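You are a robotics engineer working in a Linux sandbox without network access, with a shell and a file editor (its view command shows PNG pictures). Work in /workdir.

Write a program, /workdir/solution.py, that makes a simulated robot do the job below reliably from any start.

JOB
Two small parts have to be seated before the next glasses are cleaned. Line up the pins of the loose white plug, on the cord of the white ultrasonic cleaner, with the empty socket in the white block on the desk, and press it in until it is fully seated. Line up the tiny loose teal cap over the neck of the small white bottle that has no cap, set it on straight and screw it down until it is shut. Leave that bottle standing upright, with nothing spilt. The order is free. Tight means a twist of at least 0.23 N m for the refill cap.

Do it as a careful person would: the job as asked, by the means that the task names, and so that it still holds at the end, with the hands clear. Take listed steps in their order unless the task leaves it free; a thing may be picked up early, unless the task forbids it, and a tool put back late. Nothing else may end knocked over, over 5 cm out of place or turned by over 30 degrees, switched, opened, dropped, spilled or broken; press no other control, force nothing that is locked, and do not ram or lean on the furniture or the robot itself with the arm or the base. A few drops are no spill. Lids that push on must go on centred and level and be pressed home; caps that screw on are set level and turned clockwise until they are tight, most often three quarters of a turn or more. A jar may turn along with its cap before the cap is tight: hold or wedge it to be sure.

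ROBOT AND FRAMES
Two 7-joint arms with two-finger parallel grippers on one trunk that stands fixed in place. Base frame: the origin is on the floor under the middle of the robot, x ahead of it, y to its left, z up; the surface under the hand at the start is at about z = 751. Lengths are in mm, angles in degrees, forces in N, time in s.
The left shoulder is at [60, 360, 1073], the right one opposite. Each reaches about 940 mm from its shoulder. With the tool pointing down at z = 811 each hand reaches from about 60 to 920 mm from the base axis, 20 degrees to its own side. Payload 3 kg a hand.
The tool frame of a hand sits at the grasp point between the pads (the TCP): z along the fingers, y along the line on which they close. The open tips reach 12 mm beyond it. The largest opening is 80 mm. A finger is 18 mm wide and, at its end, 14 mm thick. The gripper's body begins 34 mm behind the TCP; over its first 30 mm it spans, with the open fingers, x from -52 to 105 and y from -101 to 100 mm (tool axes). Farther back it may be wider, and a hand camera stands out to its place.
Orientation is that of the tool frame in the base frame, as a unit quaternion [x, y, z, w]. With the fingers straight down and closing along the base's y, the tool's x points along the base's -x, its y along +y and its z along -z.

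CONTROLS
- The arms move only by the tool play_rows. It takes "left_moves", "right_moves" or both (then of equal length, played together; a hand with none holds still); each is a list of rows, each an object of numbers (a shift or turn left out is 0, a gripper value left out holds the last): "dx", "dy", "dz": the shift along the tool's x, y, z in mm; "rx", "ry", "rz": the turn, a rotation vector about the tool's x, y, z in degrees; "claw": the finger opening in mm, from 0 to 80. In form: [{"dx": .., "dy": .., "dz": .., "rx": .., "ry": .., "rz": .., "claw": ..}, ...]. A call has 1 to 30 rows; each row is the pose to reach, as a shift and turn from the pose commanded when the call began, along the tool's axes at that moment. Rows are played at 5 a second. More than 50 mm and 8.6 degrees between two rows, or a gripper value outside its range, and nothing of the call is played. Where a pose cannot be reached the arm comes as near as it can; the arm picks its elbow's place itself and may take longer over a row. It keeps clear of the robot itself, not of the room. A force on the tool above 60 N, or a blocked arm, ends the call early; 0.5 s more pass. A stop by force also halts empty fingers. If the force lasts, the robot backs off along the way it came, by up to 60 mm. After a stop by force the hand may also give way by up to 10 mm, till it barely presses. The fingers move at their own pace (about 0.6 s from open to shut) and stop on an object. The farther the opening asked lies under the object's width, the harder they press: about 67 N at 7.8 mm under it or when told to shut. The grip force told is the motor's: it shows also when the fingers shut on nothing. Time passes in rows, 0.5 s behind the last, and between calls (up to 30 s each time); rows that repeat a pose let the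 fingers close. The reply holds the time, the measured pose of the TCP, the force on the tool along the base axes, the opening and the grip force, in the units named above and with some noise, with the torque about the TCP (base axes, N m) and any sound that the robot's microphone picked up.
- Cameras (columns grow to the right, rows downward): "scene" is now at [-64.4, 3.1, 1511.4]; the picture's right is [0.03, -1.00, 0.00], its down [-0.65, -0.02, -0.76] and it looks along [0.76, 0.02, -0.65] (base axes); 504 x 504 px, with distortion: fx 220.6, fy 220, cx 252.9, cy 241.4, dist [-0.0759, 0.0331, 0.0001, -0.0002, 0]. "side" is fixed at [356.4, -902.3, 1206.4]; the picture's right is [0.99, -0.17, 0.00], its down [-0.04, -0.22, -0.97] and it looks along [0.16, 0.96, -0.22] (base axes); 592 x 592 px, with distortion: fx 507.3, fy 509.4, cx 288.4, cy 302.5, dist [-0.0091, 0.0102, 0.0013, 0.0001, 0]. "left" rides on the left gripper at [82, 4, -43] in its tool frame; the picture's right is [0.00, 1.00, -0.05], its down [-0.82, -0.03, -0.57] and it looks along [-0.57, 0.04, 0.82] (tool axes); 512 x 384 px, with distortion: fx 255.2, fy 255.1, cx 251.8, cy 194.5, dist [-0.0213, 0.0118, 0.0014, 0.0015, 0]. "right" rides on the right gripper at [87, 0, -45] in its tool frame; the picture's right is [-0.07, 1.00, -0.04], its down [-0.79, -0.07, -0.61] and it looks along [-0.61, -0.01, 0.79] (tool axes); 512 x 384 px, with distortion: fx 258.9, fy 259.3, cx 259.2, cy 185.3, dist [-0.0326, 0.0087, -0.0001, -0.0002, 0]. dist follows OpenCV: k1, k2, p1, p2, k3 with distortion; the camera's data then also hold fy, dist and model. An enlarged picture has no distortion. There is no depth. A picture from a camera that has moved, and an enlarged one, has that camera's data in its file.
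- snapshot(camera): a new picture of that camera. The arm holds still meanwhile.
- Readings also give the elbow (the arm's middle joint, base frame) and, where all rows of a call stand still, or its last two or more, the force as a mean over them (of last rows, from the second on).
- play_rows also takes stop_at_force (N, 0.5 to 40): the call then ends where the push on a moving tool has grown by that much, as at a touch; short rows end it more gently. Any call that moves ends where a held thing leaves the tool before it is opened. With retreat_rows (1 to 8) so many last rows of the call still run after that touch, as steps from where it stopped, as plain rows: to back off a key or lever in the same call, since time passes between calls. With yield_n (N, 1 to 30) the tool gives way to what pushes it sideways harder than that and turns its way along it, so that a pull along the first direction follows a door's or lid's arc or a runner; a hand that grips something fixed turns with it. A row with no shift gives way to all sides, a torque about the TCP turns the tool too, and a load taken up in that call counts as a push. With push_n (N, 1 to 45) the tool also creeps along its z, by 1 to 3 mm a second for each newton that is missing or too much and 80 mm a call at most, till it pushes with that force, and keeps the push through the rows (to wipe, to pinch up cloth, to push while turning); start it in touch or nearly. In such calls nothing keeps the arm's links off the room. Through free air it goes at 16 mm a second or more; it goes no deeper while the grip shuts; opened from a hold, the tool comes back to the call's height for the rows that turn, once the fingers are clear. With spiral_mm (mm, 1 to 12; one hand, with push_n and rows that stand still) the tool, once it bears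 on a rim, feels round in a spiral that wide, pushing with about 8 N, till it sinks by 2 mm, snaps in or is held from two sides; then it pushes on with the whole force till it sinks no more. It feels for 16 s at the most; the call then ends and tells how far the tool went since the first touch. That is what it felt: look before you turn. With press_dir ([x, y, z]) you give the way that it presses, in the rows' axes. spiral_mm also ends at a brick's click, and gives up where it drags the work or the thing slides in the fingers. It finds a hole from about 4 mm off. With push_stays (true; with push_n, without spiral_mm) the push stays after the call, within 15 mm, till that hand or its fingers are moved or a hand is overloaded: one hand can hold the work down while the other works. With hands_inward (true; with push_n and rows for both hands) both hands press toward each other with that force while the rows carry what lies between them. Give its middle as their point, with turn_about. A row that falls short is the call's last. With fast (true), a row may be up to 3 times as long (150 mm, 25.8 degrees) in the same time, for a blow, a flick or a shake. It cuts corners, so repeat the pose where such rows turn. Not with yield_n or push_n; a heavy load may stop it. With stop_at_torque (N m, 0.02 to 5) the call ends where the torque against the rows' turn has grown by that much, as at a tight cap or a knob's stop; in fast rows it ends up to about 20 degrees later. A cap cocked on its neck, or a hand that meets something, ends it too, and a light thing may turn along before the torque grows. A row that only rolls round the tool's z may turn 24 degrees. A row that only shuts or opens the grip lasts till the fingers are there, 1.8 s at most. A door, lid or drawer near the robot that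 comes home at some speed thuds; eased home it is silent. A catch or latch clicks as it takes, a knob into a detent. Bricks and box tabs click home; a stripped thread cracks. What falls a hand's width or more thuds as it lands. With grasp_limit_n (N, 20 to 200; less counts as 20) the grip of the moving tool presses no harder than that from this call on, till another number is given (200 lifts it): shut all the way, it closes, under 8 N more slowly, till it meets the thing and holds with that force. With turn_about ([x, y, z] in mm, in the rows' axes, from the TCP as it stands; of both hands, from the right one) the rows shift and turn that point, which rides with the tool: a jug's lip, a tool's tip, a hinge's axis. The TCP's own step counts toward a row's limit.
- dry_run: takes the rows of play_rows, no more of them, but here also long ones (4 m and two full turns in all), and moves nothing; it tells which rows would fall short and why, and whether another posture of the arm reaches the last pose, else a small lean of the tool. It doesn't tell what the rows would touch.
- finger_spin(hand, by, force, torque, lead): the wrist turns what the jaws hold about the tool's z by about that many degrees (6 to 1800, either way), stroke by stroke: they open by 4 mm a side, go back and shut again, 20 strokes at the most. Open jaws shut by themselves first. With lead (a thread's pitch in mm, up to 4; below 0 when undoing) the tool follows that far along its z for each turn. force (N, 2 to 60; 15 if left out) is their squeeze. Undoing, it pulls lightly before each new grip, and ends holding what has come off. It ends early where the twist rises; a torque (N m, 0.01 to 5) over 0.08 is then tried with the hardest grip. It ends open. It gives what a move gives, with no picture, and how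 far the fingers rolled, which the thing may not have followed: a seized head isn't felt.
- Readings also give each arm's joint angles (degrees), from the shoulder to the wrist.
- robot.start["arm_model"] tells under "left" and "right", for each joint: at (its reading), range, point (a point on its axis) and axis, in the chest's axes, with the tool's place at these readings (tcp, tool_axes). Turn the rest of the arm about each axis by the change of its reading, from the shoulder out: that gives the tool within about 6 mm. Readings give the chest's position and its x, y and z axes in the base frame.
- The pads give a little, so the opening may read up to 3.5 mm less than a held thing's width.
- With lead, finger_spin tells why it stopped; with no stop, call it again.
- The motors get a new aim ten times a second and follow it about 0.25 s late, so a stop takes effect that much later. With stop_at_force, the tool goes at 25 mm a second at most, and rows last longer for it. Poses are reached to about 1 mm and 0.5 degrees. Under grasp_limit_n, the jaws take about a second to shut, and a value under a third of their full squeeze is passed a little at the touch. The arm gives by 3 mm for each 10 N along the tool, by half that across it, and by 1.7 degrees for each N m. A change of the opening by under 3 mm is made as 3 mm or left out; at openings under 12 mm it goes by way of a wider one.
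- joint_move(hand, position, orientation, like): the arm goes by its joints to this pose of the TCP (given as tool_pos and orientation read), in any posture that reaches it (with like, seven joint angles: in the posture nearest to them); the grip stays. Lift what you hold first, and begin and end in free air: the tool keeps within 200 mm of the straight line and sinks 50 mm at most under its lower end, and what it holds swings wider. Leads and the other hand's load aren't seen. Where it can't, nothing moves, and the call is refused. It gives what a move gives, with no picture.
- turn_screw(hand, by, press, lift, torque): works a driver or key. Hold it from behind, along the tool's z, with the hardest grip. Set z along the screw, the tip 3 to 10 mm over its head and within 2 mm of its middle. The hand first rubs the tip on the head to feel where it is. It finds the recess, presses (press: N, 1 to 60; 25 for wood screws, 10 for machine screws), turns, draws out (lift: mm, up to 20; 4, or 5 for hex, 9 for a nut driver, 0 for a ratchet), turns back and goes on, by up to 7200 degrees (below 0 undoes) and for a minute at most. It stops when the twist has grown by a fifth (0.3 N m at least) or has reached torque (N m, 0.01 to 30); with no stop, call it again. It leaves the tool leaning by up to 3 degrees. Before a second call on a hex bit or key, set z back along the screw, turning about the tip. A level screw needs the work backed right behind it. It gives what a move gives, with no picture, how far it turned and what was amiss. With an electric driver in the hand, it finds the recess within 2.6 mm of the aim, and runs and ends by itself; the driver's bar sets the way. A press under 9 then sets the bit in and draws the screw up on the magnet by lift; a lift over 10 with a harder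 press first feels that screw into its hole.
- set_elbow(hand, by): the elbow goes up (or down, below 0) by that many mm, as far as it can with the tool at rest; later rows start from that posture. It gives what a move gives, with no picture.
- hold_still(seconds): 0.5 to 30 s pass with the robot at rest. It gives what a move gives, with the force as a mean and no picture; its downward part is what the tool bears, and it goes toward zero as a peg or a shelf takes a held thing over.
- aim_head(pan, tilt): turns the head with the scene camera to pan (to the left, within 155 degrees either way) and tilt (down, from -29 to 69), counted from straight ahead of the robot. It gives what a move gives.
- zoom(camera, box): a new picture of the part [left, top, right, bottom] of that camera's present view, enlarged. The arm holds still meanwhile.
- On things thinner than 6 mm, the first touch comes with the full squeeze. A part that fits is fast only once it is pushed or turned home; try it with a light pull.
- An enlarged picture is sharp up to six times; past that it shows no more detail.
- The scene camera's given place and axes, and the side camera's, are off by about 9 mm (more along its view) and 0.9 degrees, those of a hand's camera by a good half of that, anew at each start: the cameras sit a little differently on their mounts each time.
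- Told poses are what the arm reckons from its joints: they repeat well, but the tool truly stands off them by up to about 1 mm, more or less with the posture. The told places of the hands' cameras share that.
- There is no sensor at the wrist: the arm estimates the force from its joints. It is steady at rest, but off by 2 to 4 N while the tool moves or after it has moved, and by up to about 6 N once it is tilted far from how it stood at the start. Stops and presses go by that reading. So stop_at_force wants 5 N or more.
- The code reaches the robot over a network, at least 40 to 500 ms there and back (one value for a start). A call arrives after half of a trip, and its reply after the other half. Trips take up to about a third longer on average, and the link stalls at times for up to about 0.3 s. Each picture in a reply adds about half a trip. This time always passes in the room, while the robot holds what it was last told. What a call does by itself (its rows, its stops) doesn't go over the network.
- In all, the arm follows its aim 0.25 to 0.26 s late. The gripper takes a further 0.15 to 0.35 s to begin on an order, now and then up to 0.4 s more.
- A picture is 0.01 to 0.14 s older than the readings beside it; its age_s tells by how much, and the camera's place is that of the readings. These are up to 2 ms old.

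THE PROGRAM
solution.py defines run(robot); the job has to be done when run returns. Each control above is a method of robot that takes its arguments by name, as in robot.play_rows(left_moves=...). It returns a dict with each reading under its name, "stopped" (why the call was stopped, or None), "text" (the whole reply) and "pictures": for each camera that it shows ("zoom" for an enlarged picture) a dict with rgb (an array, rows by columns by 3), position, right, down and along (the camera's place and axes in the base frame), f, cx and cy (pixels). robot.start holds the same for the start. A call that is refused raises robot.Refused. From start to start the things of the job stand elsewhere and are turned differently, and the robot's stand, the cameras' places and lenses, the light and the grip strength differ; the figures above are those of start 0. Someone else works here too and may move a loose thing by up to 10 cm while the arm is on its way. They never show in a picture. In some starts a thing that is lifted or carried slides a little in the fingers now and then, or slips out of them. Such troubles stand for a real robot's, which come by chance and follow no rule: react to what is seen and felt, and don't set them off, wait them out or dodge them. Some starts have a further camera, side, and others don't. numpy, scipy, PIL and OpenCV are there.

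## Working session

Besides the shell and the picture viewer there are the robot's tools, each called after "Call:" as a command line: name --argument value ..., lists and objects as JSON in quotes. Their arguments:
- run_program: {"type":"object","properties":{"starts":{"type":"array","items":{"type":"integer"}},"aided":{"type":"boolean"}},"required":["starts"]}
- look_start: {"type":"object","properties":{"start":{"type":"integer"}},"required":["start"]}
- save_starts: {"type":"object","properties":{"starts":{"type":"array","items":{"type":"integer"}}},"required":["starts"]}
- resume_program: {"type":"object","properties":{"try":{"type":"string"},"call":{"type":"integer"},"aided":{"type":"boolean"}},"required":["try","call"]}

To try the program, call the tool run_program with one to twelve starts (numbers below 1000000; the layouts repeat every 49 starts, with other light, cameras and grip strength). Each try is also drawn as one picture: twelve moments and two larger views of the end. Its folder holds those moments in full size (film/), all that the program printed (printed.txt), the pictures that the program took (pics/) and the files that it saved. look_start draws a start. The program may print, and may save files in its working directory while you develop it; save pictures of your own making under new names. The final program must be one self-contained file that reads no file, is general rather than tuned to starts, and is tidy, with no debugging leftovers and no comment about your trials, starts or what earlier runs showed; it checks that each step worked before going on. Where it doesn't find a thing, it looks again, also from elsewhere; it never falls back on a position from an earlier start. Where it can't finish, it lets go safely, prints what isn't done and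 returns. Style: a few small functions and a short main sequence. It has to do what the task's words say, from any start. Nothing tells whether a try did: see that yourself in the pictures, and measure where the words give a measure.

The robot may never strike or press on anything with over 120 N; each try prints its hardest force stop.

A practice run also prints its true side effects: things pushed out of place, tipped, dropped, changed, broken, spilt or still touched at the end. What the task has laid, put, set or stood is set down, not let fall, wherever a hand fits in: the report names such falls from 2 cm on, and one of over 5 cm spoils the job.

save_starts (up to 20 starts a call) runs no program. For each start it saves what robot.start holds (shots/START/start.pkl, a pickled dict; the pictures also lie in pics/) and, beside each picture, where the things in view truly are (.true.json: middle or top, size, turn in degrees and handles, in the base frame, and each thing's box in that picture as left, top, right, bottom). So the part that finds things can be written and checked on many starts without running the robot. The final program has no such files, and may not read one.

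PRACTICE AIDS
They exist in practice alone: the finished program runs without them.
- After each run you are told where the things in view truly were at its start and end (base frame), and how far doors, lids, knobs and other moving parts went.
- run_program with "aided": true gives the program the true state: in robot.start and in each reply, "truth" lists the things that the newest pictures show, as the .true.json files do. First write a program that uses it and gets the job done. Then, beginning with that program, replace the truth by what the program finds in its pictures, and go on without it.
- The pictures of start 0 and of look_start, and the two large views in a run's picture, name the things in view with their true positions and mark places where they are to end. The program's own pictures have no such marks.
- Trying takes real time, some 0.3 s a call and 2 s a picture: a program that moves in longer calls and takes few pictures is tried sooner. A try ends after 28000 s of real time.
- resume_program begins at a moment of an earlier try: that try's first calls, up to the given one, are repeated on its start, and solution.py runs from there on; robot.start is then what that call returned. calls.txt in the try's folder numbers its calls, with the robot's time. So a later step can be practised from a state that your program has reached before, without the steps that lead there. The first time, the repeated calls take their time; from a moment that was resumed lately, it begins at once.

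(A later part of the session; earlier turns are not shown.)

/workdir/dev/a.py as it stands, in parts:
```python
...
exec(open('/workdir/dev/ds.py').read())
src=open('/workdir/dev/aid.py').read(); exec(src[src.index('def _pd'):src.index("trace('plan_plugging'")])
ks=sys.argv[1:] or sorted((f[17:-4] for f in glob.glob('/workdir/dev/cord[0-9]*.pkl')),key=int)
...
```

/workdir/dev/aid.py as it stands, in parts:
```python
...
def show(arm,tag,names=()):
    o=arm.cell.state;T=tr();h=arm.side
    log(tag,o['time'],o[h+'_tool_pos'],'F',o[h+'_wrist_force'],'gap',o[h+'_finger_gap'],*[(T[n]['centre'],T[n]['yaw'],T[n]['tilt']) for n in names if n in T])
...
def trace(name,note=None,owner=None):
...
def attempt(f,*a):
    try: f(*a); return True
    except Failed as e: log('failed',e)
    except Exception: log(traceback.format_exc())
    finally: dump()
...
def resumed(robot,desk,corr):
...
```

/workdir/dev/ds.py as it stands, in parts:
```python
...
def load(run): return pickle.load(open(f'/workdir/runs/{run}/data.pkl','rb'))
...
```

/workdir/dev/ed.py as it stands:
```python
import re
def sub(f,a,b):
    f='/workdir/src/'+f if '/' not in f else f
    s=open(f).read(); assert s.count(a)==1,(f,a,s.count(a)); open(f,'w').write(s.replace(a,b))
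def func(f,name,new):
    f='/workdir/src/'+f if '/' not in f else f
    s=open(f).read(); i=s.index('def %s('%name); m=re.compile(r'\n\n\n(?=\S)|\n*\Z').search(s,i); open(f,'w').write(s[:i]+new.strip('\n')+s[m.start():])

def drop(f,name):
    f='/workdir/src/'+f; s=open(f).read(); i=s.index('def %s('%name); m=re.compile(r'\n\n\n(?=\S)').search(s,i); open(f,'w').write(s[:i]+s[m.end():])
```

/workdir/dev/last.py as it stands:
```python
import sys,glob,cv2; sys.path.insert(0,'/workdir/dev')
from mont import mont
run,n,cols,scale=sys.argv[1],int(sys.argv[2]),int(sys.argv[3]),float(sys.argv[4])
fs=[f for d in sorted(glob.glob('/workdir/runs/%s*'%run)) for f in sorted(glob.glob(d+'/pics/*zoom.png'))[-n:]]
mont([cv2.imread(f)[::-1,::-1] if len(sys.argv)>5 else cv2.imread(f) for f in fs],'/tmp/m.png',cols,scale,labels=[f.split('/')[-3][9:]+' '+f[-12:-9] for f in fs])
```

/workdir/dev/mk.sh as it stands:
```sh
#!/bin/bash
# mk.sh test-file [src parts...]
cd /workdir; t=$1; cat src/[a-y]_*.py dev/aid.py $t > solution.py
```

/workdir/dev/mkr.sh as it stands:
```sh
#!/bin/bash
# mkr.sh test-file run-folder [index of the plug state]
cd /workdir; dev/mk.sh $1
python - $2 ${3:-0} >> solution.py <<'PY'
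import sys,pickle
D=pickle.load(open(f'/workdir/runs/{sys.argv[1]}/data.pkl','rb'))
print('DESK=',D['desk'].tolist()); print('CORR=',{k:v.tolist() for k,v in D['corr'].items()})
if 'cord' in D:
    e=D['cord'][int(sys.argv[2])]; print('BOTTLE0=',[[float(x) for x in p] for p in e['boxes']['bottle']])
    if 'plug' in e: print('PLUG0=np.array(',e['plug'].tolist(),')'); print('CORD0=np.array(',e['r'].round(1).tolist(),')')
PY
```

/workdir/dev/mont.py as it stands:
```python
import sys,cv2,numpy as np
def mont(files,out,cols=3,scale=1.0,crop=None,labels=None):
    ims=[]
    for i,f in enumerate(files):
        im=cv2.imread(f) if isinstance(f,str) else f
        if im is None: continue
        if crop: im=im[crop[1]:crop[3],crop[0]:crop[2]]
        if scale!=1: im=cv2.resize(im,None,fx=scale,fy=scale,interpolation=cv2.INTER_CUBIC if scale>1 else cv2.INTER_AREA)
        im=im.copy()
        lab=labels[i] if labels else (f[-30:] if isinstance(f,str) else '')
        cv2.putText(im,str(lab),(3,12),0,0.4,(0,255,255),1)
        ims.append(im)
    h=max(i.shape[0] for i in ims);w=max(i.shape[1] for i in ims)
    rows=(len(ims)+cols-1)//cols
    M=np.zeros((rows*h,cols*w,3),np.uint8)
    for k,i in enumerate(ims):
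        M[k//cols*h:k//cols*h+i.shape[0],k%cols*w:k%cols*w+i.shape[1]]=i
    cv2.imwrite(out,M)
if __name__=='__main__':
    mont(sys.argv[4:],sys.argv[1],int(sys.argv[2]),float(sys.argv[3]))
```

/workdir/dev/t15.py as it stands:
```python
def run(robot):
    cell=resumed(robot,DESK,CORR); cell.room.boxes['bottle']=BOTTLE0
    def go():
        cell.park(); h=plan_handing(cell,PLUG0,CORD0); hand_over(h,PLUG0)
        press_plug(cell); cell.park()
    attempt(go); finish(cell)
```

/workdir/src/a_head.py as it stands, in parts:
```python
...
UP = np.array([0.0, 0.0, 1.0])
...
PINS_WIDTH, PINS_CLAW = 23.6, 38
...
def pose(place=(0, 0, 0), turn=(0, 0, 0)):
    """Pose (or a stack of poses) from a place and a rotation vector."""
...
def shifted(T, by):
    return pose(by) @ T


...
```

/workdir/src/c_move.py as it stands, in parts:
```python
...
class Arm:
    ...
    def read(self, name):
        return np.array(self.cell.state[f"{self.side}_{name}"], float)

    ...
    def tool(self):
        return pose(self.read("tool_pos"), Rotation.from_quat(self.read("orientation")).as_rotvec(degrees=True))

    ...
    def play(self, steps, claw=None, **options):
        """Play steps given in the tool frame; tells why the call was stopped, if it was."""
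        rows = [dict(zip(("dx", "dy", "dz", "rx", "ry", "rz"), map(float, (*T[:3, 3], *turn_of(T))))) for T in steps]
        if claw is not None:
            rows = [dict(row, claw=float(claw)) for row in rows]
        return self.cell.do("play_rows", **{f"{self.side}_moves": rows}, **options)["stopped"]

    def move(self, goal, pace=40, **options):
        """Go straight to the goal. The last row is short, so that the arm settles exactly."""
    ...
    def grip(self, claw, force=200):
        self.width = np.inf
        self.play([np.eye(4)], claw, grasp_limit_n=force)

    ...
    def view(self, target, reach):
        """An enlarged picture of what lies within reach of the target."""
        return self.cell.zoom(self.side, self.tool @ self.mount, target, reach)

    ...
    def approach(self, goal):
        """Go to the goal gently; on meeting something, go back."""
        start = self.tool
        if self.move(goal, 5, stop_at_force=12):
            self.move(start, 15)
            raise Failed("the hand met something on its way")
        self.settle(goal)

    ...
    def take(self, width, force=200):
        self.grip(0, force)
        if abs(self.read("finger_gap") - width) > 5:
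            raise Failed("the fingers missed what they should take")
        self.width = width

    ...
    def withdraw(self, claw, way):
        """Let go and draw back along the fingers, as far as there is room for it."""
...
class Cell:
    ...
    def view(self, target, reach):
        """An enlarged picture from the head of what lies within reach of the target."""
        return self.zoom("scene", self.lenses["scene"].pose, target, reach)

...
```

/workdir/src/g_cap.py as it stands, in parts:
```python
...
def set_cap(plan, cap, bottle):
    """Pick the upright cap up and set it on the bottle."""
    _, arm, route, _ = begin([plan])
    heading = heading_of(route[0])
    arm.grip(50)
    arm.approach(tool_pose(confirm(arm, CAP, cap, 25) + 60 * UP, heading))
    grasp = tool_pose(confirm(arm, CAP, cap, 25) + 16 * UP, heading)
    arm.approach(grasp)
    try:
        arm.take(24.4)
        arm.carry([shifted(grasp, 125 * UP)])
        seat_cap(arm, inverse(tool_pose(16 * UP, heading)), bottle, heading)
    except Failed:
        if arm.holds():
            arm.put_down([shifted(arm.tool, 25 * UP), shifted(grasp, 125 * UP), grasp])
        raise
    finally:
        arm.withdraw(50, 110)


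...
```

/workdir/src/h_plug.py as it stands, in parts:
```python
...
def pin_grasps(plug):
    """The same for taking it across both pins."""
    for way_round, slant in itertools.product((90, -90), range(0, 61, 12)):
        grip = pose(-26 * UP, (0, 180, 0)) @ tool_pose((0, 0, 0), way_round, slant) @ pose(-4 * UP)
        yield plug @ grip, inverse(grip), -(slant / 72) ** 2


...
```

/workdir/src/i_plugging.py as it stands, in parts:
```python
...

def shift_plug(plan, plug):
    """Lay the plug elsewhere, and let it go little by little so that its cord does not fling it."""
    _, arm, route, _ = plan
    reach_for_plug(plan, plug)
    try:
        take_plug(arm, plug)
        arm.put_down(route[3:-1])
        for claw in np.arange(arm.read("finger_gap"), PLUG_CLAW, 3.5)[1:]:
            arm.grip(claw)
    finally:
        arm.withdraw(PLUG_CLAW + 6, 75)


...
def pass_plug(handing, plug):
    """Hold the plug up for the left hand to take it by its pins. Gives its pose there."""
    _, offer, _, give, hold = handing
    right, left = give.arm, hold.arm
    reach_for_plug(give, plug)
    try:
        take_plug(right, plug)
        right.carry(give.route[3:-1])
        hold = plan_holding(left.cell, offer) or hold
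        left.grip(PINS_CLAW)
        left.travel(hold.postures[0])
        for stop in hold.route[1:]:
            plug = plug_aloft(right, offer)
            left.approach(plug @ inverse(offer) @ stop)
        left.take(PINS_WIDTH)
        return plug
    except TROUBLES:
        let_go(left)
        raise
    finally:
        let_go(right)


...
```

```bash
cd /workdir && python - <<'E'
import pickle
D=pickle.load(open('runs/093_start575/data.pkl','rb'))
for n in ('refill bottle','refill cap'):
    last=None
    for i,t in enumerate(D['truth'][n]):
        k=(tuple(t['centre']),t['yaw'],t['tilt'])
        if k!=last: print(n,i,k)
        last=k
E
ls runs/093_start575/pics/*zoom.png | tail -n +62 | head -20 | xargs -n1 basename | tr '\n' ' '; ls runs/093_start575/film; sed -n 400,412p runs/093_start575/calls.txt; cat runs/093_start575/printed.txt | head; ls runs/093_start575
```

```text
refill bottle 0 ((580.0, 120.0, 800.0), -47.0, 0)
refill bottle 384 ((581.0, 121.0, 800.0), -47.0, 1)
refill bottle 385 ((581.0, 121.0, 800.0), -47.0, 2)
refill bottle 386 ((575.0, 110.0, 800.0), -46.0, 0)
refill bottle 394 ((576.0, 111.0, 800.0), -46.0, 2)
refill bottle 395 ((576.0, 111.0, 800.0), -47.0, 1)
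refill bottle 396 ((576.0, 111.0, 800.0), -47.0, 0)
refill bottle 404 ((576.0, 112.0, 800.0), -47.0, 1)
refill bottle 405 ((578.0, 112.0, 800.0), -47.0, 1)
refill bottle 406 ((574.0, 118.0, 802.0), -46.0, 6)
refill bottle 407 ((571.0, 122.0, 910.0), -46.0, 2)
refill bottle 408 ((563.0, -87.0, 770.0), -42.0, 89)
refill bottle 409 ((590.0, -110.0, 770.0), 139.0, 90)
refill cap 0 ((565.0, -131.0, 755.0), -38.0, 0)
refill cap 323 ((565.0, -131.0, 755.0), -37.0, 0)
refill cap 324 ((565.0, -132.0, 876.0), -37.0, 0)
refill cap 325 ((582.0, 120.0, 890.0), -37.0, 1)
refill cap 328 ((574.0, 116.0, 869.0), -38.0, 18)
refill cap 329 ((574.0, 114.0, 867.0), -38.0, 19)
refill cap 330 ((574.0, 115.0, 868.0), -38.0, 18)
refill cap 332 ((581.0, 122.0, 860.0), -37.0, 1)
refill cap 333 ((582.0, 123.0, 860.0), -37.0, 1)
refill cap 334 ((579.0, 118.0, 890.0), -37.0, 1)
refill cap 338 ((569.0, 105.0, 868.0), -28.0, 18)
refill cap 339 ((569.0, 104.0, 869.0), -28.0, 18)
refill cap 340 ((569.0, 104.0, 868.0), -28.0, 18)
refill cap 341 ((568.0, 105.0, 869.0), -28.0, 19)
refill cap 342 ((578.0, 112.0, 860.0), -27.0, 1)
refill cap 343 ((577.0, 112.0, 860.0), -27.0, 1)
refill cap 344 ((575.0, 110.0, 889.0), -37.0, 1)
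refill cap 348 ((569.0, 105.0, 868.0), -48.0, 18)
refill cap 349 ((570.0, 105.0, 868.0), -47.0, 18)
refill cap 350 ((568.0, 107.0, 869.0), -47.0, 18)
refill cap 351 ((570.0, 105.0, 867.0), -47.0, 19)
refill cap 352 ((576.0, 113.0, 858.0), -47.0, 1)
refill cap 353 ((577.0, 112.0, 852.0), -47.0, 1)
refill cap 354 ((571.0, 123.0, 853.0), -47.0, 6)
refill cap 355 ((570.0, 123.0, 962.0), -47.0, 2)
refill cap 356 ((529.0, -126.0, 771.0), -42.0, 89)
refill cap 357 ((556.0, -149.0, 770.0), 139.0, 90)
381_zoom.png 382_zoom.png 383_zoom.png 387_zoom.png 390_zoom.png 394_zoom.png 404_zoom.png 410_zoom.png 420_zoom.png 421_zoom.png 429_zoom.png 430_zoom.png 431_zoom.png 440_zoom.png 441_zoom.png 442_zoom.png 456_zoom.png 457_zoom.png 458_zoom.png 459_zoom.png 00_0s.png
01_30s.png
02_56s.png
03_86s.png
04_126s.png
05_198s.png
06_249s.png
07_350s.png
08_434s.png
09_598s.png
10_701s.png
11_783s.png
400 572.0 s play_rows
401 573.2 s play_rows
402 574.4 s play_rows
403 575.5 s play_rows
404 577.9 s play_rows
405 580.1 s play_rows
406 581.2 s play_rows
407 583.6 s play_rows
408 584.9 s joint_move
409 586.1 s joint_move
410 587.3 s joint_move
411 588.6 s joint_move
412 590.0 s joint_move
plug_in, try 1: the fingers missed what they should take
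shut_bottle, try 1: no standing bottle was found
shut_bottle, try 2: no standing bottle was found
shut_bottle, try 3: no standing bottle was found
shut_bottle, try 4: no standing bottle was found
shut_bottle, try 5: no standing bottle was found
shut_bottle, try 6: no standing bottle was found
shut_bottle, try 7: no standing bottle was found
shut_bottle, try 8: no standing bottle was found
shut_bottle, try 9: no standing bottle was found
calls.txt
data.pkl
film
film.png
log.txt
long.txt
pics
printed.txt
solution.py
```

View /workdir/runs/093_start575/film.png

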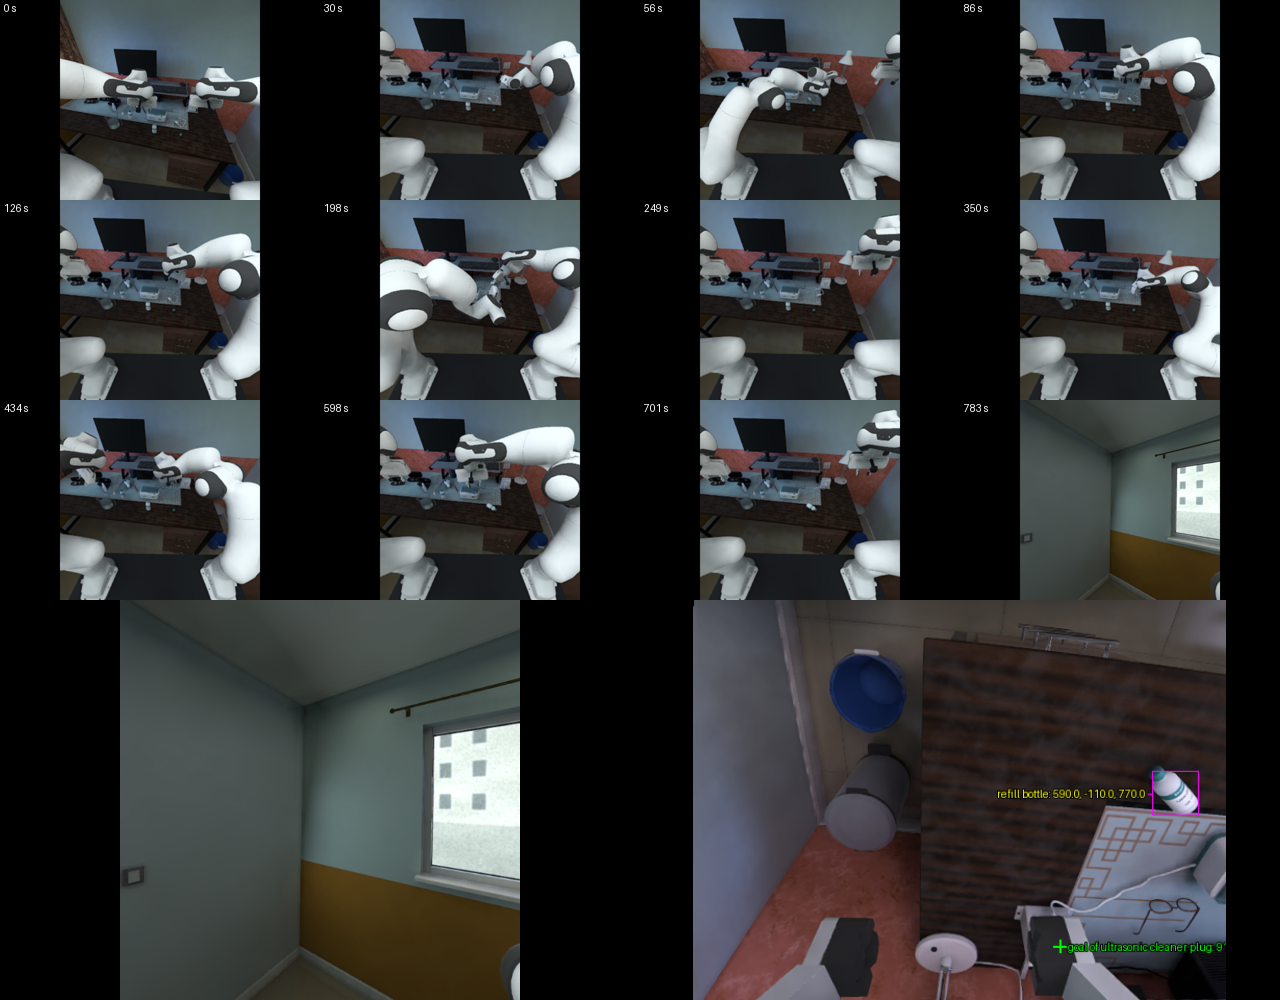

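```bash
cd /workdir && cat > dev/t18.py <<'E'
def run(robot):
    cell=resumed(robot,DESK,CORR); cell.room.boxes['bottle']=BOTTLE0
    N=['refill cap','refill bottle']; arm=cell.right
    def look(tag):
        arm.view(arm.tool[:3,3]-10*UP,35); show(arm,tag,N)
    def go():
        T=arm.tool
        look('held')
        arm.grip(30); look('30')
        arm.grip(36); look('36')
        arm.grip(50); look('50')
        arm.move(shifted(T,-4*UP),2,stop_at_force=10); look('down')
        arm.move(T); look('up')
        arm.grip(0,20); look('shut')
        arm.grip(50); look('50')
    attempt(go)
E
dev/mkr.sh dev/t18.py 093_start575
```

```text
(no output)
```

Call:
resume_program --try "093_start575" --call 405 --aided true

```text
start 575: the program ran to its end; ended at 589 s after 18 calls; force stops 0; side effects: none; picture: runs/094_start575/film.png
truly, at the start (base frame, mm): ultrasonic cleaner plug middle [698.0, -90.0, 767.0], turned -55.0 degrees; socket middle [924.0, -294.0, 828.0], turned -96.0 degrees; refill bottle middle [580.0, 120.0, 800.0], turned -47.0 degrees; cleaner start button middle [713.0, 65.0, 832.0], slid to -0.0 (shut 0.0, open 2.0); refill cap middle [565.0, -131.0, 755.0], turned -38.0 degrees; cleaner lid middle [781.0, 118.0, 841.0], turned to -0.0 degrees (shut 0.0, open 98.0); ultrasonic cleaner middle [770.0, 119.0, 790.0], turned -96.0 degrees; refill cap middle [745.0, 414.0, 849.0], turned -135.0 degrees
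truly, at the end (base frame, mm): ultrasonic cleaner plug middle [910.0, -292.0, 828.0], turned -98.0 degrees; socket middle [924.0, -294.0, 828.0], turned -96.0 degrees; refill bottle middle [578.0, 112.0, 800.0], turned -47.0 degrees; refill cap middle [578.0, 112.0, 852.0], turned -48.0 degrees; cleaner start button middle [713.0, 65.0, 832.0], slid to -0.0 (shut 0.0, open 2.0); ultrasonic cleaner middle [770.0, 119.0, 790.0], turned -96.0 degrees; cleaner lid middle [781.0, 118.0, 841.0], turned to -0.0 degrees (shut 0.0, open 98.0); refill cap middle [745.0, 414.0, 849.0], turned -135.0 degrees; empty refill bottle middle [745.0, 414.0, 801.0], turned -135.0 degrees; reading glasses middle [910.0, 5.0, 770.0], turned -88.0 degrees; lens brush middle [907.0, 307.0, 756.0], turned 30.0 degrees; ultrasonic cleaner cord middle [866.0, -148.0, 764.0]; reading glasses right temple middle [987.0, 67.0, 769.0], turned to 0.0 degrees (shut 88.0, open 0.0); measuring jug middle [607.0, 524.0, 820.0], turned -96.0 degrees; keyboard middle [951.0, 30.0, 1037.0], turned -94.0 degrees
truly, parts that move: cleaner start button slides from 0 (shut) to 2 (open) mm: -0 at the start, -0 to -0 on the way, -0 at the end; cleaner lid turns from 0 (shut) to 98 (open) degrees: -0 at the start, -0 to -0 on the way, -0 at the end; reading glasses left temple turns from 84 (shut) to 0 (open) degrees: 0 at the start, 0 to 0 on the way, 0 at the end; reading glasses right temple turns from 88 (shut) to 0 (open) degrees: 0 at the start, 0 to 0 on the way, 0 at the end; top pedestal drawer slides from 0 (shut) to 455 (open) mm: 0 at the start, 0 to 0 on the way, 0 at the end; middle pedestal drawer slides from 0 (shut) to 455 (open) mm: 0 at the start, 0 to 0 on the way, 0 at the end
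```

```bash
cd /workdir && cut -c1-220 runs/094_start575/log.txt; python dev/last.py 094 8 4 0.6
```

```text
held 580.1 [579.2, 112.2, 856.3] F [0.0, 0.9, -0.2] gap 24.3 ([577.0, 112.0, 852.0], -47.0, 1) ([578.0, 112.0, 800.0], -47.0, 1)
30 581.9 [579.3, 112.2, 856.3] F [-0.2, 0.8, -0.1] gap 30.4 ([576.0, 114.0, 852.0], -47.0, 2) ([577.0, 113.0, 801.0], -46.0, 2)
36 583.2 [579.3, 112.1, 856.4] F [-0.1, 0.7, -0.1] gap 36.3 ([574.0, 117.0, 853.0], -47.0, 4) ([576.0, 114.0, 801.0], -46.0, 4)
50 584.5 [579.3, 112.1, 856.4] F [0.0, 0.7, -0.2] gap 50.4 ([571.0, 123.0, 853.0], -47.0, 5) ([574.0, 119.0, 801.0], -46.0, 5)
down 585.3 [579.3, 113.3, 856.3] F [-0.6, 0.9, 5.8] gap 50.4 ([571.0, 124.0, 853.0], -47.0, 6) ([574.0, 119.0, 802.0], -46.0, 6)
up 586.2 [579.1, 111.5, 851.7] F [-0.9, 0.0, -1.0] gap 50.4 ([577.0, 113.0, 852.0], -48.0, 0) ([577.0, 113.0, 800.0], -48.0, 0)
shut 588.0 [579.1, 111.9, 852.1] F [-0.9, 0.0, -0.8] gap 24.5 ([578.0, 112.0, 852.0], -48.0, 0) ([578.0, 112.0, 800.0], -47.0, 0)
50 589.3 [579.1, 111.9, 852.1] F [-0.9, 0.0, -0.8] gap 49.6 ([578.0, 112.0, 852.0], -48.0, 0) ([578.0, 112.0, 800.0], -47.0, 0)
```

View /tmp/m.png

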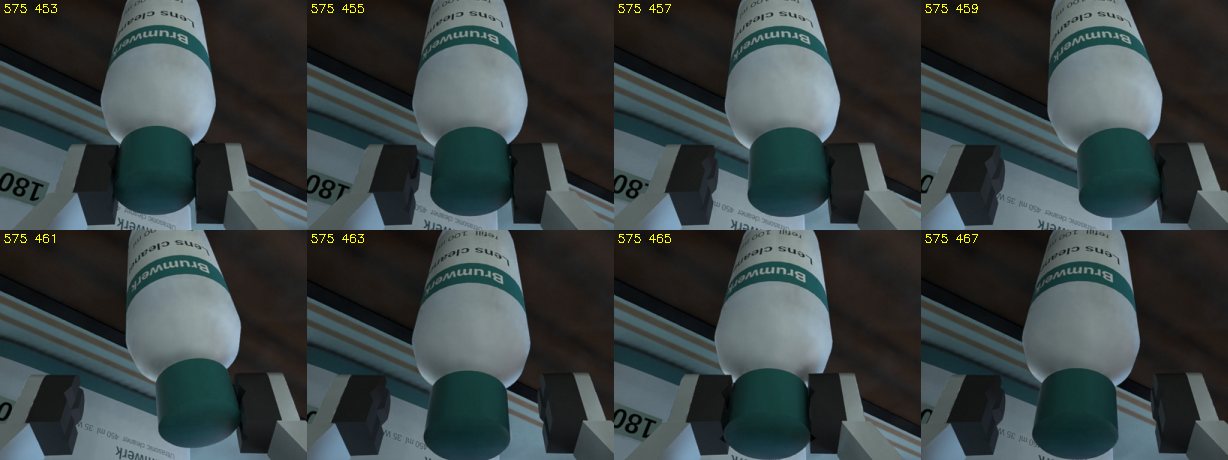

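```bash
cd /workdir && cat > dev/t18.py <<'E'
def run(robot):
    cell=resumed(robot,DESK,CORR); cell.room.boxes['bottle']=BOTTLE0
    N=['refill cap','refill bottle']; arm=cell.right
    def look(tag):
        show(arm,tag,N)
    def go():
        T=arm.tool
        arm.grip(36); look('36')
        for k in range(8):
            arm.play([pose(1.0*UP)]); look('down')
        arm.withdraw(50,110); look('off')
    attempt(go)
E
dev/mkr.sh dev/t18.py 093_start575
```

```text
(no output)
```

Call:
resume_program --try "093_start575" --call 405 --aided true

```text
start 575: the program ran to its end; ended at 591 s after 14 calls; force stops 0; side effects: none; picture: runs/095_start575/film.png
truly, at the start (base frame, mm): ultrasonic cleaner plug middle [698.0, -90.0, 767.0], turned -55.0 degrees; socket middle [924.0, -294.0, 828.0], turned -96.0 degrees; refill bottle middle [580.0, 120.0, 800.0], turned -47.0 degrees; cleaner start button middle [713.0, 65.0, 832.0], slid to -0.0 (shut 0.0, open 2.0); refill cap middle [565.0, -131.0, 755.0], turned -38.0 degrees; cleaner lid middle [781.0, 118.0, 841.0], turned to -0.0 degrees (shut 0.0, open 98.0); ultrasonic cleaner middle [770.0, 119.0, 790.0], turned -96.0 degrees; refill cap middle [745.0, 414.0, 849.0], turned -135.0 degrees
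truly, at the end (base frame, mm): ultrasonic cleaner plug middle [910.0, -292.0, 828.0], turned -98.0 degrees; socket middle [924.0, -294.0, 828.0], turned -96.0 degrees; refill bottle middle [571.0, 123.0, 800.0], turned -45.0 degrees; refill cap middle [571.0, 123.0, 852.0], turned -46.0 degrees; cleaner start button middle [713.0, 65.0, 832.0], slid to -0.0 (shut 0.0, open 2.0); cleaner lid middle [781.0, 118.0, 841.0], turned to -0.0 degrees (shut 0.0, open 98.0); ultrasonic cleaner middle [770.0, 119.0, 790.0], turned -96.0 degrees; refill cap middle [745.0, 414.0, 849.0], turned -135.0 degrees; empty refill bottle middle [745.0, 414.0, 801.0], turned -135.0 degrees; keyboard middle [951.0, 30.0, 1037.0], turned -94.0 degrees; reading glasses middle [910.0, 5.0, 770.0], turned -88.0 degrees; lens brush middle [907.0, 307.0, 756.0], turned 30.0 degrees; ultrasonic cleaner cord middle [866.0, -148.0, 764.0]; measuring jug middle [607.0, 524.0, 820.0], turned -96.0 degrees
truly, parts that move: cleaner start button slides from 0 (shut) to 2 (open) mm: -0 at the start, -0 to -0 on the way, -0 at the end; cleaner lid turns from 0 (shut) to 98 (open) degrees: -0 at the start, -0 to -0 on the way, -0 at the end; reading glasses right temple turns from 88 (shut) to 0 (open) degrees: 0 at the start, 0 to 0 on the way, 0 at the end
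```

```bash
cd /workdir && cut -c1-220 runs/095_start575/log.txt
```

```text
36 581.3 [579.3, 112.1, 856.4] F [0.0, 0.2, -0.4] gap 36.3 ([574.0, 117.0, 853.0], -47.0, 3) ([576.0, 115.0, 801.0], -46.0, 3)
down 582.1 [579.4, 112.3, 856.3] F [0.0, 0.2, 1.6] gap 36.3 ([574.0, 117.0, 853.0], -47.0, 3) ([576.0, 115.0, 801.0], -46.0, 3)
down 582.9 [579.5, 112.4, 856.3] F [-0.2, 0.1, 3.5] gap 36.3 ([575.0, 117.0, 853.0], -47.0, 3) ([576.0, 115.0, 801.0], -46.0, 3)
down 583.6 [578.8, 112.9, 856.3] F [0.4, 0.3, 4.5] gap 36.3 ([574.0, 118.0, 853.0], -47.0, 4) ([576.0, 115.0, 801.0], -46.0, 4)
down 584.4 [579.5, 112.5, 856.3] F [0.6, 0.4, 6.1] gap 36.3 ([575.0, 117.0, 853.0], -47.0, 4) ([576.0, 115.0, 801.0], -46.0, 3)
down 585.2 [579.1, 113.4, 856.2] F [0.2, 0.2, 7.6] gap 36.5 ([574.0, 118.0, 853.0], -47.0, 4) ([576.0, 115.0, 801.0], -46.0, 4)
down 585.9 [580.0, 113.4, 856.2] F [-0.3, 0.4, 9.5] gap 36.5 ([575.0, 118.0, 853.0], -47.0, 4) ([576.0, 115.0, 801.0], -46.0, 4)
down 586.7 [580.0, 113.7, 856.2] F [-0.5, 0.5, 10.8] gap 36.5 ([575.0, 119.0, 853.0], -47.0, 4) ([576.0, 115.0, 801.0], -46.0, 4)
down 587.5 [580.2, 113.3, 856.2] F [-0.7, 0.6, 12.2] gap 36.5 ([575.0, 118.0, 853.0], -47.0, 4) ([576.0, 115.0, 801.0], -46.0, 4)
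off 591.3 [578.7, 112.7, 958.7] F [-0.4, 0.6, -1.6] gap 50.4 ([571.0, 123.0, 852.0], -46.0, 0) ([571.0, 123.0, 800.0], -45.0, 0)
```

```bash
cd /workdir && python - <<'E'
exec(open('dev/ed.py').read())
sub('g_cap.py',"""heading)), bottle, heading)
    except""","""heading)), bottle, heading)
        arm.grip(36)
        arm.play(pose(np.outer((2, 4, 6, 8), UP)))  # wipes off a cap that clings to a pad
    except""")
E
for s in 571 575 576 582; do echo == $s; grep -B22 -m1 "FAILED the fingers" runs/093_start$s/long.txt | grep -v -E "zoom|joint" | cut -c1-170; grep -B8 -m1 "FAILED the fingers" runs/093_start$s/log.txt | cut -c1-170; done
```

```text
== 571
  confirm plug 0.92 [-0.32  0.02  0.09] [-0.78 -1.46 -0.16]
   #104 play_ r 158.5 [708.7, -52.0, 803.3] F [0.2, 1.9, 4.4] Tz -0.07 0.15 gap 51.9 0.1 [-6. 56. 29. 89. 49. 43. 57.] {'stop_at_force': 12} 
   #105 play_ r 159.3 [710.0, -53.5, 803.5] F [0.3, 2.2, 4.5] Tz -0.06 0.2 gap 51.9 0.0 [-6. 56. 28. 89. 49. 43. 57.]  
   #106 play_ r 160.5 [707.9, -52.2, 802.9] F [0.3, 1.0, 4.7] Tz -0.06 0.2 gap 51.9 0.0 [-6. 56. 28. 89. 49. 43. 58.]  
   #107 play_ r 161.7 [709.1, -53.0, 804.0] F [-0.2, 1.1, 4.7] Tz -0.06 0.26 gap 51.9 0.1 [-6. 56. 28. 89. 49. 44. 58.]  
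   #108 play_ r 162.8 [708.2, -53.0, 803.1] F [-0.4, 0.9, 4.8] Tz -0.06 0.22 gap 51.9 0.0 [-6. 56. 29. 89. 49. 43. 57.]  
   #109 play_ r 163.6 [708.2, -53.0, 803.2] F [-0.4, 0.9, 4.8] Tz -0.06 0.22 gap 51.9 0.3 [-6. 56. 29. 90. 49. 43. 57.] {'stop_at_force': 12} 
   #110 play_ r 164.4 [709.2, -52.3, 802.4] F [-0.4, 1.0, 4.3] Tz 0.0 0.26 gap 51.9 0.1 [-6. 56. 28. 89. 49. 43. 58.]  
   #111 play_ r 165.8 [709.0, -52.9, 803.4] F [-0.8, 0.3, 4.8] Tz 0.03 0.16 gap 51.9 0.0 [-6. 56. 28. 89. 49. 44. 57.]  
   #112 play_ r 167.0 [708.7, -53.5, 803.5] F [-1.1, 0.9, 4.5] Tz 0.03 0.11 gap 51.9 0.0 [-6. 56. 28. 89. 49. 44. 58.]  
   #113 play_ r 168.2 [707.9, -52.2, 803.7] F [-1.5, 0.8, 4.5] Tz 0.05 0.03 gap 51.9 0.1 [-6. 56. 28. 89. 49. 43. 58.]  
  confirm plug 0.93 [-1.85  2.63  3.3 ] [-0.72  1.99  0.68]
   #115 play_ r 170.5 [705.7, -24.6, 785.7] F [-1.9, 0.2, 6.2] Tz 0.06 -0.04 gap 51.9 0.1 [-4. 59. 29. 87. 50. 40. 57.] {'stop_at_force': 12} 
   #116 play_ r 171.3 [704.9, -23.6, 784.6] F [-2.0, 0.5, 6.6] Tz 0.05 0.16 gap 51.9 0.0 [-3. 59. 29. 87. 49. 41. 58.]  
   #117 play_ r 172.5 [705.0, -25.4, 784.5] F [-1.7, 0.4, 7.2] Tz 0.04 0.19 gap 51.9 0.0 [-3. 59. 29. 87. 49. 41. 58.]  
   #118 play_ r 173.7 [705.3, -24.0, 785.6] F [-1.5, 0.4, 6.8] Tz 0.05 0.11 gap 51.9 0.1 [-3. 59. 29. 86. 49. 41. 58.]  
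   #119 play_ r 174.9 [704.1, -24.3, 784.3] F [-2.7, 0.1, 6.7] Tz 0.05 0.02 gap 51.9 0.1 [-3. 59. 29. 87. 49. 41. 58.]  
   #120 play_ r 176.3 [704.0, -24.1, 784.5] F [-1.8, 1.1, 5.9] Tz 0.05 0.07 gap 0.0 25.8 [-3. 59. 29. 86. 49. 41. 58.]  
   #121 play_ r 177.1 [704.0, -24.1, 784.4] F [-1.9, 1.0, 5.9] Tz 0.04 0.06 gap 0.0 25.4 [-3. 59. 29. 86. 49. 41. 58.]  
   #122 play_ r 178.5 [704.3, -24.0, 784.4] F [-2.5, 1.2, 5.4] Tz 0.04 -0.03 gap 58.2 0.0 [-3. 59. 28. 86. 49. 42. 58.]  
   #123 play_ r 180.3 [709.3, -85.4, 826.2] F [-0.2, 0.8, 3.3] Tz 0.02 0.17 gap 58.2 0.0 [-9. 52. 28. 92. 48. 47. 58.]  
#123 shift_plug FAILED the fingers missed what they should take
#91 spot_plug [701.36 -11.78 789.37]  
#91 fit_plug Fit(0.94 [706.6 -21.1 780.8] z[ 0.31 -0.63  0.71] h26) share 0.94 n4 sc 79 
#91 find_plug [706.6 -21.1 780.8] z[ 0.31 -0.63  0.71] h26 | arr(120, 3)  (13s)
#96 plan_plugging  NONE 
#96 plan_handing Plan(-7.76 h) [ 725.9 -159.5  942. ] z[-0.58 -0.81  0.  ] h54 {sideH l55 r18 h3.1 a-0 w114} hold 1.2 (17s)
#96 plan_shifting Plan(-3.15 right [-12.  50.  29.  94.  47.  48.  58.] [734.8 -69.6 867.3] z[ 0.08 -0.19 -0.98] h114) {side l55 r18 h3.1 a-0 w20} 
  confirm plug 0.92 [-0.32  0.02  0.09] [-0.78 -1.46 -0.16]
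  confirm plug 0.93 [-1.85  2.63  3.3 ] [-0.72  1.99  0.68]
#123 shift_plug FAILED the fingers missed what they should take
== 575
   #138 play_ l 208.0 [625.5, -115.9, 963.8] F [0.7, -0.7, -3.1] Tz 0.23 0.02 gap 38.2 0.2 [  75.   50.  -27.  101. -119.   80. -164.]  
  aloft 0.58 [ 0.6  -0.4   1.74] [-0.59 16.82 -2.82] (array([-2.32,  0.95, -1.48]), 46, 55)
   #141 play_ l 210.6 [656.4, -119.1, 980.9] F [0.6, -0.4, -2.6] Tz 0.25 0.07 gap 38.2 0.0 [  70.   49.  -24.   94. -112.   73. -167.] {'stop_at_force': 12} 
   #142 play_ l 211.4 [656.3, -119.3, 981.0] F [0.8, -0.2, -2.5] Tz 0.19 0.07 gap 38.2 0.0 [  70.   49.  -24.   94. -113.   73. -167.]  
   #143 play_ l 212.6 [655.9, -120.0, 981.3] F [0.8, 0.1, -3.3] Tz 0.33 0.06 gap 38.6 0.7 [  70.   49.  -24.   94. -113.   74. -167.]  
   #144 play_ l 213.7 [656.0, -118.9, 981.2] F [0.3, -0.6, -2.4] Tz 0.23 0.07 gap 38.2 0.1 [  70.   49.  -24.   94. -112.   74. -167.]  
   #145 play_ l 214.9 [657.0, -119.1, 981.4] F [1.3, -2.4, -2.2] Tz 0.44 0.07 gap 38.2 0.1 [  70.   49.  -24.   94. -113.   74. -167.]  
   #146 play_ l 215.9 [657.1, -119.2, 980.8] F [1.4, 0.3, -2.3] Tz 0.48 0.16 gap 32.7 23.9 [  70.   49.  -24.   94. -113.   74. -167.]  
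   #147 play_ l 217.2 [656.5, -119.5, 981.5] F [1.5, -1.8, -2.2] Tz 0.55 -0.01 gap 55.7 0.1 [  70.   49.  -24.   94. -113.   74. -166.]  
   #148 play_ l 219.4 [561.7, -130.8, 951.9] F [2.9, -0.6, -1.8] Tz 0.24 0.01 gap 55.7 0.0 [  78.   46.  -21.  104. -108.   82. -164.]  
   #155 play_ r 232.1 [743.4, -220.1, 864.4] F [0.0, -1.2, -0.1] Tz 0.15 0.02 gap 40.1 23.9 [ -6.  42.  22.  91. -19.  50. -38.]  
   #156 play_ r 236.4 [742.9, -220.9, 787.4] F [1.3, 0.1, -0.3] Tz 0.1 -0.16 gap 40.1 24.0 [ -4.  50.  19.  89. -21.  44. -37.] {'stop_at_force': 7} ["stopped in row 19 (
   #157 play_ r 237.4 [742.8, -220.9, 787.3] F [1.0, 0.4, -0.3] Tz 0.1 -0.14 gap 56.0 0.2 [ -4.  50.  19.  89. -21.  44. -37.]  
   #158 play_ r 239.6 [743.2, -220.6, 887.3] F [-0.5, -0.5, -1.3] Tz 0.06 -0.1 gap 56.0 0.2 [ -6.  40.  22.  91. -17.  52. -39.]  
#158 hand_over FAILED the fingers missed what they should take
#88 fit_plug Fit(0.80 [702.6 -97.6 768.7] z[ 0.53 -0.77  0.36] h125) share 0.80 n4 sc 119 
#88 find_plug [702.6 -97.6 768.7] z[ 0.53 -0.77  0.36] h125 | arr(120, 3)  (21s)
#93 plan_plugging  NONE 
#93 plan_handing Plan(0.86 h) [ 677.8 -110.1  996.1] z[0.7  0.11 0.71] h-126 {END l21 r-48 h0.0 a0 w109} hold 2.1 (13s)
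  confirm plug 0.91 [ 0.17 -0.96 -4.01] [-0.14  0.03 -1.51]
  confirm plug 0.92 [ 0.2  -0.75 -4.56] [ 0.09  2.7  -1.41]
  aloft 0.69 [-0.24 -0.08 -1.15] [-1.78  6.43 -1.95] (array([-0.25,  0.55,  1.11]), 46, 47)
  aloft 0.58 [ 0.6  -0.4   1.74] [-0.59 16.82 -2.82] (array([-2.32,  0.95, -1.48]), 46, 55)
#158 hand_over FAILED the fingers missed what they should take
== 576
   #145 play_ l 212.9 [500.4, 21.5, 963.5] F [4.1, -1.3, -0.1] Tz -0.27 -0.03 gap 37.8 0.1 [  84.   24.  -33.  146. -142.   89. -185.]  
  aloft 0.83 [-0.88  1.96  3.71] [ 0.9  -6.18  1.44] (array([ 0.14, -1.79, -1.81]), 36, 36)
   #148 play_ l 215.3 [529.3, 10.2, 971.6] F [2.5, -2.4, 0.7] Tz -0.17 0.06 gap 37.8 0.0 [  82.   26.  -33.  141. -142.   87. -185.] {'stop_at_force': 12} 
   #149 play_ l 216.1 [528.9, 11.1, 972.2] F [2.4, -1.7, 0.9] Tz -0.26 0.05 gap 37.8 0.1 [  82.   26.  -33.  141. -142.   86. -185.]  
   #150 play_ l 217.3 [529.1, 10.0, 972.3] F [2.5, -2.4, 1.2] Tz -0.31 0.04 gap 37.8 0.1 [  82.   26.  -33.  141. -142.   86. -185.]  
   #151 play_ l 218.4 [529.3, 11.4, 972.4] F [2.7, -2.7, 0.3] Tz -0.47 0.05 gap 37.8 0.1 [  82.   26.  -34.  141. -142.   86. -185.]  
   #152 play_ l 219.6 [529.4, 9.7, 973.1] F [3.5, -3.2, -0.2] Tz -0.32 0.05 gap 37.8 0.0 [  82.   26.  -33.  141. -142.   87. -185.]  
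   #153 play_ l 220.8 [529.5, 10.7, 972.9] F [4.4, -0.3, 0.7] Tz 0.09 -0.21 gap 30.1 63.4 [  82.   26.  -33.  141. -141.   87. -184.]  
   #154 play_ l 222.1 [529.4, 9.5, 972.9] F [3.6, -2.9, 0.2] Tz -0.16 0.08 gap 56.1 0.1 [  82.   26.  -33.  141. -142.   86. -185.]  
   #155 play_ l 224.3 [437.7, 35.8, 941.9] F [3.9, -2.2, 1.1] Tz -0.42 0.08 gap 56.1 0.1 [  88.   25.  -27.  153. -131.   96. -182.]  
   #162 play_ r 237.2 [630.7, -87.7, 857.2] F [0.4, 0.0, 0.0] Tz 0.11 0.07 gap 40.0 62.7 [ -28.   54.   62.  105.  -57.   58. -182.]  
   #163 play_ r 241.3 [631.2, -86.8, 783.0] F [-1.0, -1.7, 0.1] Tz 0.08 -0.04 gap 40.0 62.9 [ -24.   61.   56.  103.  -63.   54. -179.] {'stop_at_force': 7} ["stopped in 
   #164 play_ r 242.5 [631.3, -86.9, 783.0] F [-0.2, -0.1, 0.6] Tz 0.08 0.04 gap 56.0 0.1 [ -24.   61.   55.  102.  -63.   54. -179.]  
   #165 play_ r 244.7 [630.9, -86.7, 883.0] F [0.4, -1.0, 0.1] Tz 0.02 -0.02 gap 56.0 0.1 [ -28.   52.   64.  105.  -55.   60. -182.]  
#165 hand_over FAILED the fingers missed what they should take
#94 fit_plug Fit(0.90 [578.6  33.8 767.5] z[-0.44  0.15  0.89] h76) share 0.90 n4 sc 97 
#94 find_plug [578.6  33.8 767.5] z[-0.44  0.15  0.89] h76 | arr(120, 3)  (12s)
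#99 plan_plugging  NONE 
#99 plan_handing Plan(-1.40 h) [546.8   4.6 990.3] z[ 0.56 -0.12  0.82] h-102 {END l31 r-12 h0.0 a-0 w182} hold 2.0 (14s)
  confirm plug 0.84 [0.99 0.48 0.92] [-1.86 -0.96  0.94]
  confirm plug 0.92 [1.53 0.76 1.61] [-0.39  1.86  1.02]
  aloft 0.8 [-0.88  1.88  3.79] [ 1.17 -8.68  1.28] (array([-0.04, -2.17, -1.9 ]), 36, 37)
  aloft 0.83 [-0.88  1.96  3.71] [ 0.9  -6.18  1.44] (array([ 0.14, -1.79, -1.81]), 36, 36)
#165 hand_over FAILED the fingers missed what they should take
== 582
   #133 play_ l 248.1 [520.6, -23.8, 934.6] F [-1.9, -2.3, 2.8] Tz 0.23 -0.01 gap 38.1 0.0 [  81.   27.  -31.  139. -149.   76. -178.]  
  aloft 0.91 [-0.48  0.41  0.51] [ 1.41 -1.81 -1.35] (array([ 0.2 ,  1.99, -3.28]), 36, 36)
   #136 play_ l 252.1 [547.9, -36.7, 939.7] F [-0.1, -2.3, 1.8] Tz 0.36 -0.06 gap 38.1 0.1 [  78.   28.  -32.  133. -150.   69. -179.] {'stop_at_force': 12} 
   #137 play_ l 253.3 [548.7, -36.8, 939.8] F [-0.5, -2.4, 2.0] Tz 0.36 -0.04 gap 38.1 0.1 [  78.   28.  -32.  133. -151.   69. -179.]  
   #138 play_ l 254.8 [547.7, -36.8, 940.0] F [-0.4, -2.2, 1.9] Tz 0.27 -0.05 gap 38.2 0.5 [  78.   28.  -32.  133. -150.   69. -179.]  
   #139 play_ l 256.4 [548.2, -36.0, 939.1] F [-1.1, -1.9, 1.7] Tz 0.26 -0.04 gap 38.1 0.1 [  78.   28.  -32.  133. -150.   70. -179.]  
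   #140 play_ l 257.9 [548.2, -36.2, 939.3] F [-0.5, -2.3, 3.1] Tz 0.21 -0.03 gap 38.1 0.1 [  78.   28.  -32.  133. -150.   69. -179.]  
   #141 play_ l 259.5 [548.4, -35.9, 939.4] F [0.1, -1.8, 2.9] Tz 0.4 -0.01 gap 34.9 36.3 [  78.   28.  -32.  133. -151.   69. -178.]  
   #142 play_ l 261.0 [548.4, -36.0, 939.4] F [-0.6, -2.7, 2.7] Tz 0.32 0.02 gap 55.9 0.0 [  78.   28.  -32.  133. -151.   69. -178.]  
   #143 play_ l 263.6 [457.0, 2.7, 930.1] F [0.5, -3.6, 1.2] Tz 0.35 0.03 gap 55.9 0.1 [  84.   19.  -30.  150. -146.   79. -180.]  
   #150 play_ r 277.9 [642.9, -68.4, 878.3] F [0.8, 1.5, -0.3] Tz -0.17 -0.14 gap 39.5 36.4 [ -42.   64.   68.  114.  -76.   30. -175.]  
   #151 play_ r 282.9 [642.8, -67.9, 794.2] F [-0.4, 0.8, 0.3] Tz -0.16 -0.22 gap 39.5 36.0 [ -36.   70.   58.  110.  -84.   24. -171.] {'stop_at_force': 7} ["stopped in 
   #152 play_ r 284.5 [642.9, -67.9, 794.2] F [-0.2, 1.2, -0.4] Tz -0.17 -0.17 gap 55.4 0.1 [ -36.   70.   58.  110.  -84.   24. -171.]  
   #153 play_ r 287.0 [617.9, -111.7, 880.6] F [0.9, 1.1, -1.3] Tz -0.09 0.05 gap 55.4 0.0 [ -50.   61.   68.  122.  -76.   28. -176.]  
#153 hand_over FAILED the fingers missed what they should take
#83 fit_plug Fit(0.92 [620.6 -76.6 789.3] z[ 0.01 -0.03  1.  ] h114) share 0.92 n4 sc 111 
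#83 find_plug [620.6 -76.6 789.3] z[ 0.01 -0.03  1.  ] h114 | arr(120, 3)  (13s)
#88 plan_plugging  NONE 
#88 plan_handing Plan(-0.53 h) [566.2 -43.8 960.3] z[ 0.54 -0.2   0.82] h-111 {END l34 r-36 h0.0 a0 w135} hold 1.2 (17s)
  confirm plug 0.89 [0.01 1.37 3.57] [ 2.63  4.36 -0.72]
  confirm plug 0.84 [-0.27  1.91  3.47] [0.71 2.16 0.  ]
  aloft 0.93 [-0.19  0.    0.83] [-1.46 -2.1  -0.84] (array([-0.76,  2.  , -3.04]), 36, 33)
  aloft 0.91 [-0.48  0.41  0.51] [ 1.41 -1.81 -1.35] (array([ 0.2 ,  1.99, -3.28]), 36, 36)
#153 hand_over FAILED the fingers missed what they should take
```

```bash
cd /workdir && python - <<'E'
exec(open('dev/ed.py').read())
sub('i_plugging.py','''def shift_plug(''','''def take_pins(arm, plug):
    """Close the fingers on the pins. Where they catch the plug's body, take the pins a little farther out."""
    arm.grip(0)
    if arm.read("finger_gap") > PINS_WIDTH + 3:
        arm.grip(PINS_CLAW)
        arm.approach(shifted(arm.tool, -4 * plug[:3, 2]))
    arm.take(PINS_WIDTH)


def shift_plug(''')
sub('i_plugging.py','''        left.take(PINS_WIDTH)
        return plug''','''        take_pins(left, plug)
        return plug''')
sub('i_plugging.py','''        left.take(PINS_WIDTH)
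        left.carry''','''        take_pins(left, plug)
        left.carry''')
sub('h_plug.py','pose(-26 * UP, (0, 180, 0))','pose(-27 * UP, (0, 180, 0))')
sub('/workdir/dev/aid.py',"DBG=[]","trace('take_pins',lambda r,arm,p:'gap %s'%arm.read('finger_gap'))\nDBG=[]")
E
dev/mkr.sh dev/t15.py 093_start582 0
```

```text
(no output)
```

Call:
resume_program --try "093_start582" --call 88 --aided true

```text
start 582: the program ran to its end; ended at 421 s after 147 calls; force stops 0; side effects: none; picture: runs/096_start582/film.png
truly, at the start (base frame, mm): ultrasonic cleaner plug middle [621.0, -76.0, 780.0], turned -66.0 degrees; socket middle [841.0, -188.0, 837.0], turned -96.0 degrees; refill bottle middle [349.0, -60.0, 809.0], turned 92.0 degrees; cleaner start button middle [627.0, 169.0, 841.0], slid to -0.0 (shut 0.0, open 2.0); cleaner lid middle [694.0, 223.0, 850.0], turned to -0.0 degrees (shut 0.0, open 98.0); keyboard middle [865.0, 136.0, 1047.0], turned -94.0 degrees; ultrasonic cleaner middle [683.0, 224.0, 800.0], turned -96.0 degrees; ultrasonic cleaner cord middle [652.0, -31.0, 785.0]; refill cap middle [470.0, -45.0, 764.0], turned -80.0 degrees; reading glasses middle [814.0, 111.0, 782.0], turned -88.0 degrees
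truly, at the end (base frame, mm): ultrasonic cleaner plug middle [827.0, -187.0, 837.0], turned -96.0 degrees; socket middle [841.0, -188.0, 837.0], turned -96.0 degrees; refill bottle middle [349.0, -60.0, 809.0], turned 92.0 degrees; refill cap middle [655.0, 532.0, 858.0], turned -94.0 degrees; measuring jug middle [534.0, 678.0, 830.0], turned -114.0 degrees
truly, parts that move: cleaner start button slides from 0 (shut) to 2 (open) mm: -0 at the start, -0 to -0 on the way, -0 at the end; cleaner lid turns from 0 (shut) to 98 (open) degrees: -0 at the start, -0 to -0 on the way, -0 at the end; reading glasses left temple turns from 84 (shut) to 0 (open) degrees: 0 at the start, 0 to 0 on the way, 0 at the end; desk lamp switch slides from 0 (shut) to 2 (open) mm: -0 at the start, -0 to -0 on the way, -0 at the end; reading glasses right temple turns from 88 (shut) to 0 (open) degrees: 0 at the start, 0 to 0 on the way, 0 at the end; top pedestal drawer slides from 0 (shut) to 455 (open) mm: 0 at the start, 0 to 0 on the way, 0 at the end; thumb stick turns from 0 (shut) to 20 (open) degrees: 0 at the start, 0 to 0 on the way, 0 at the end
```

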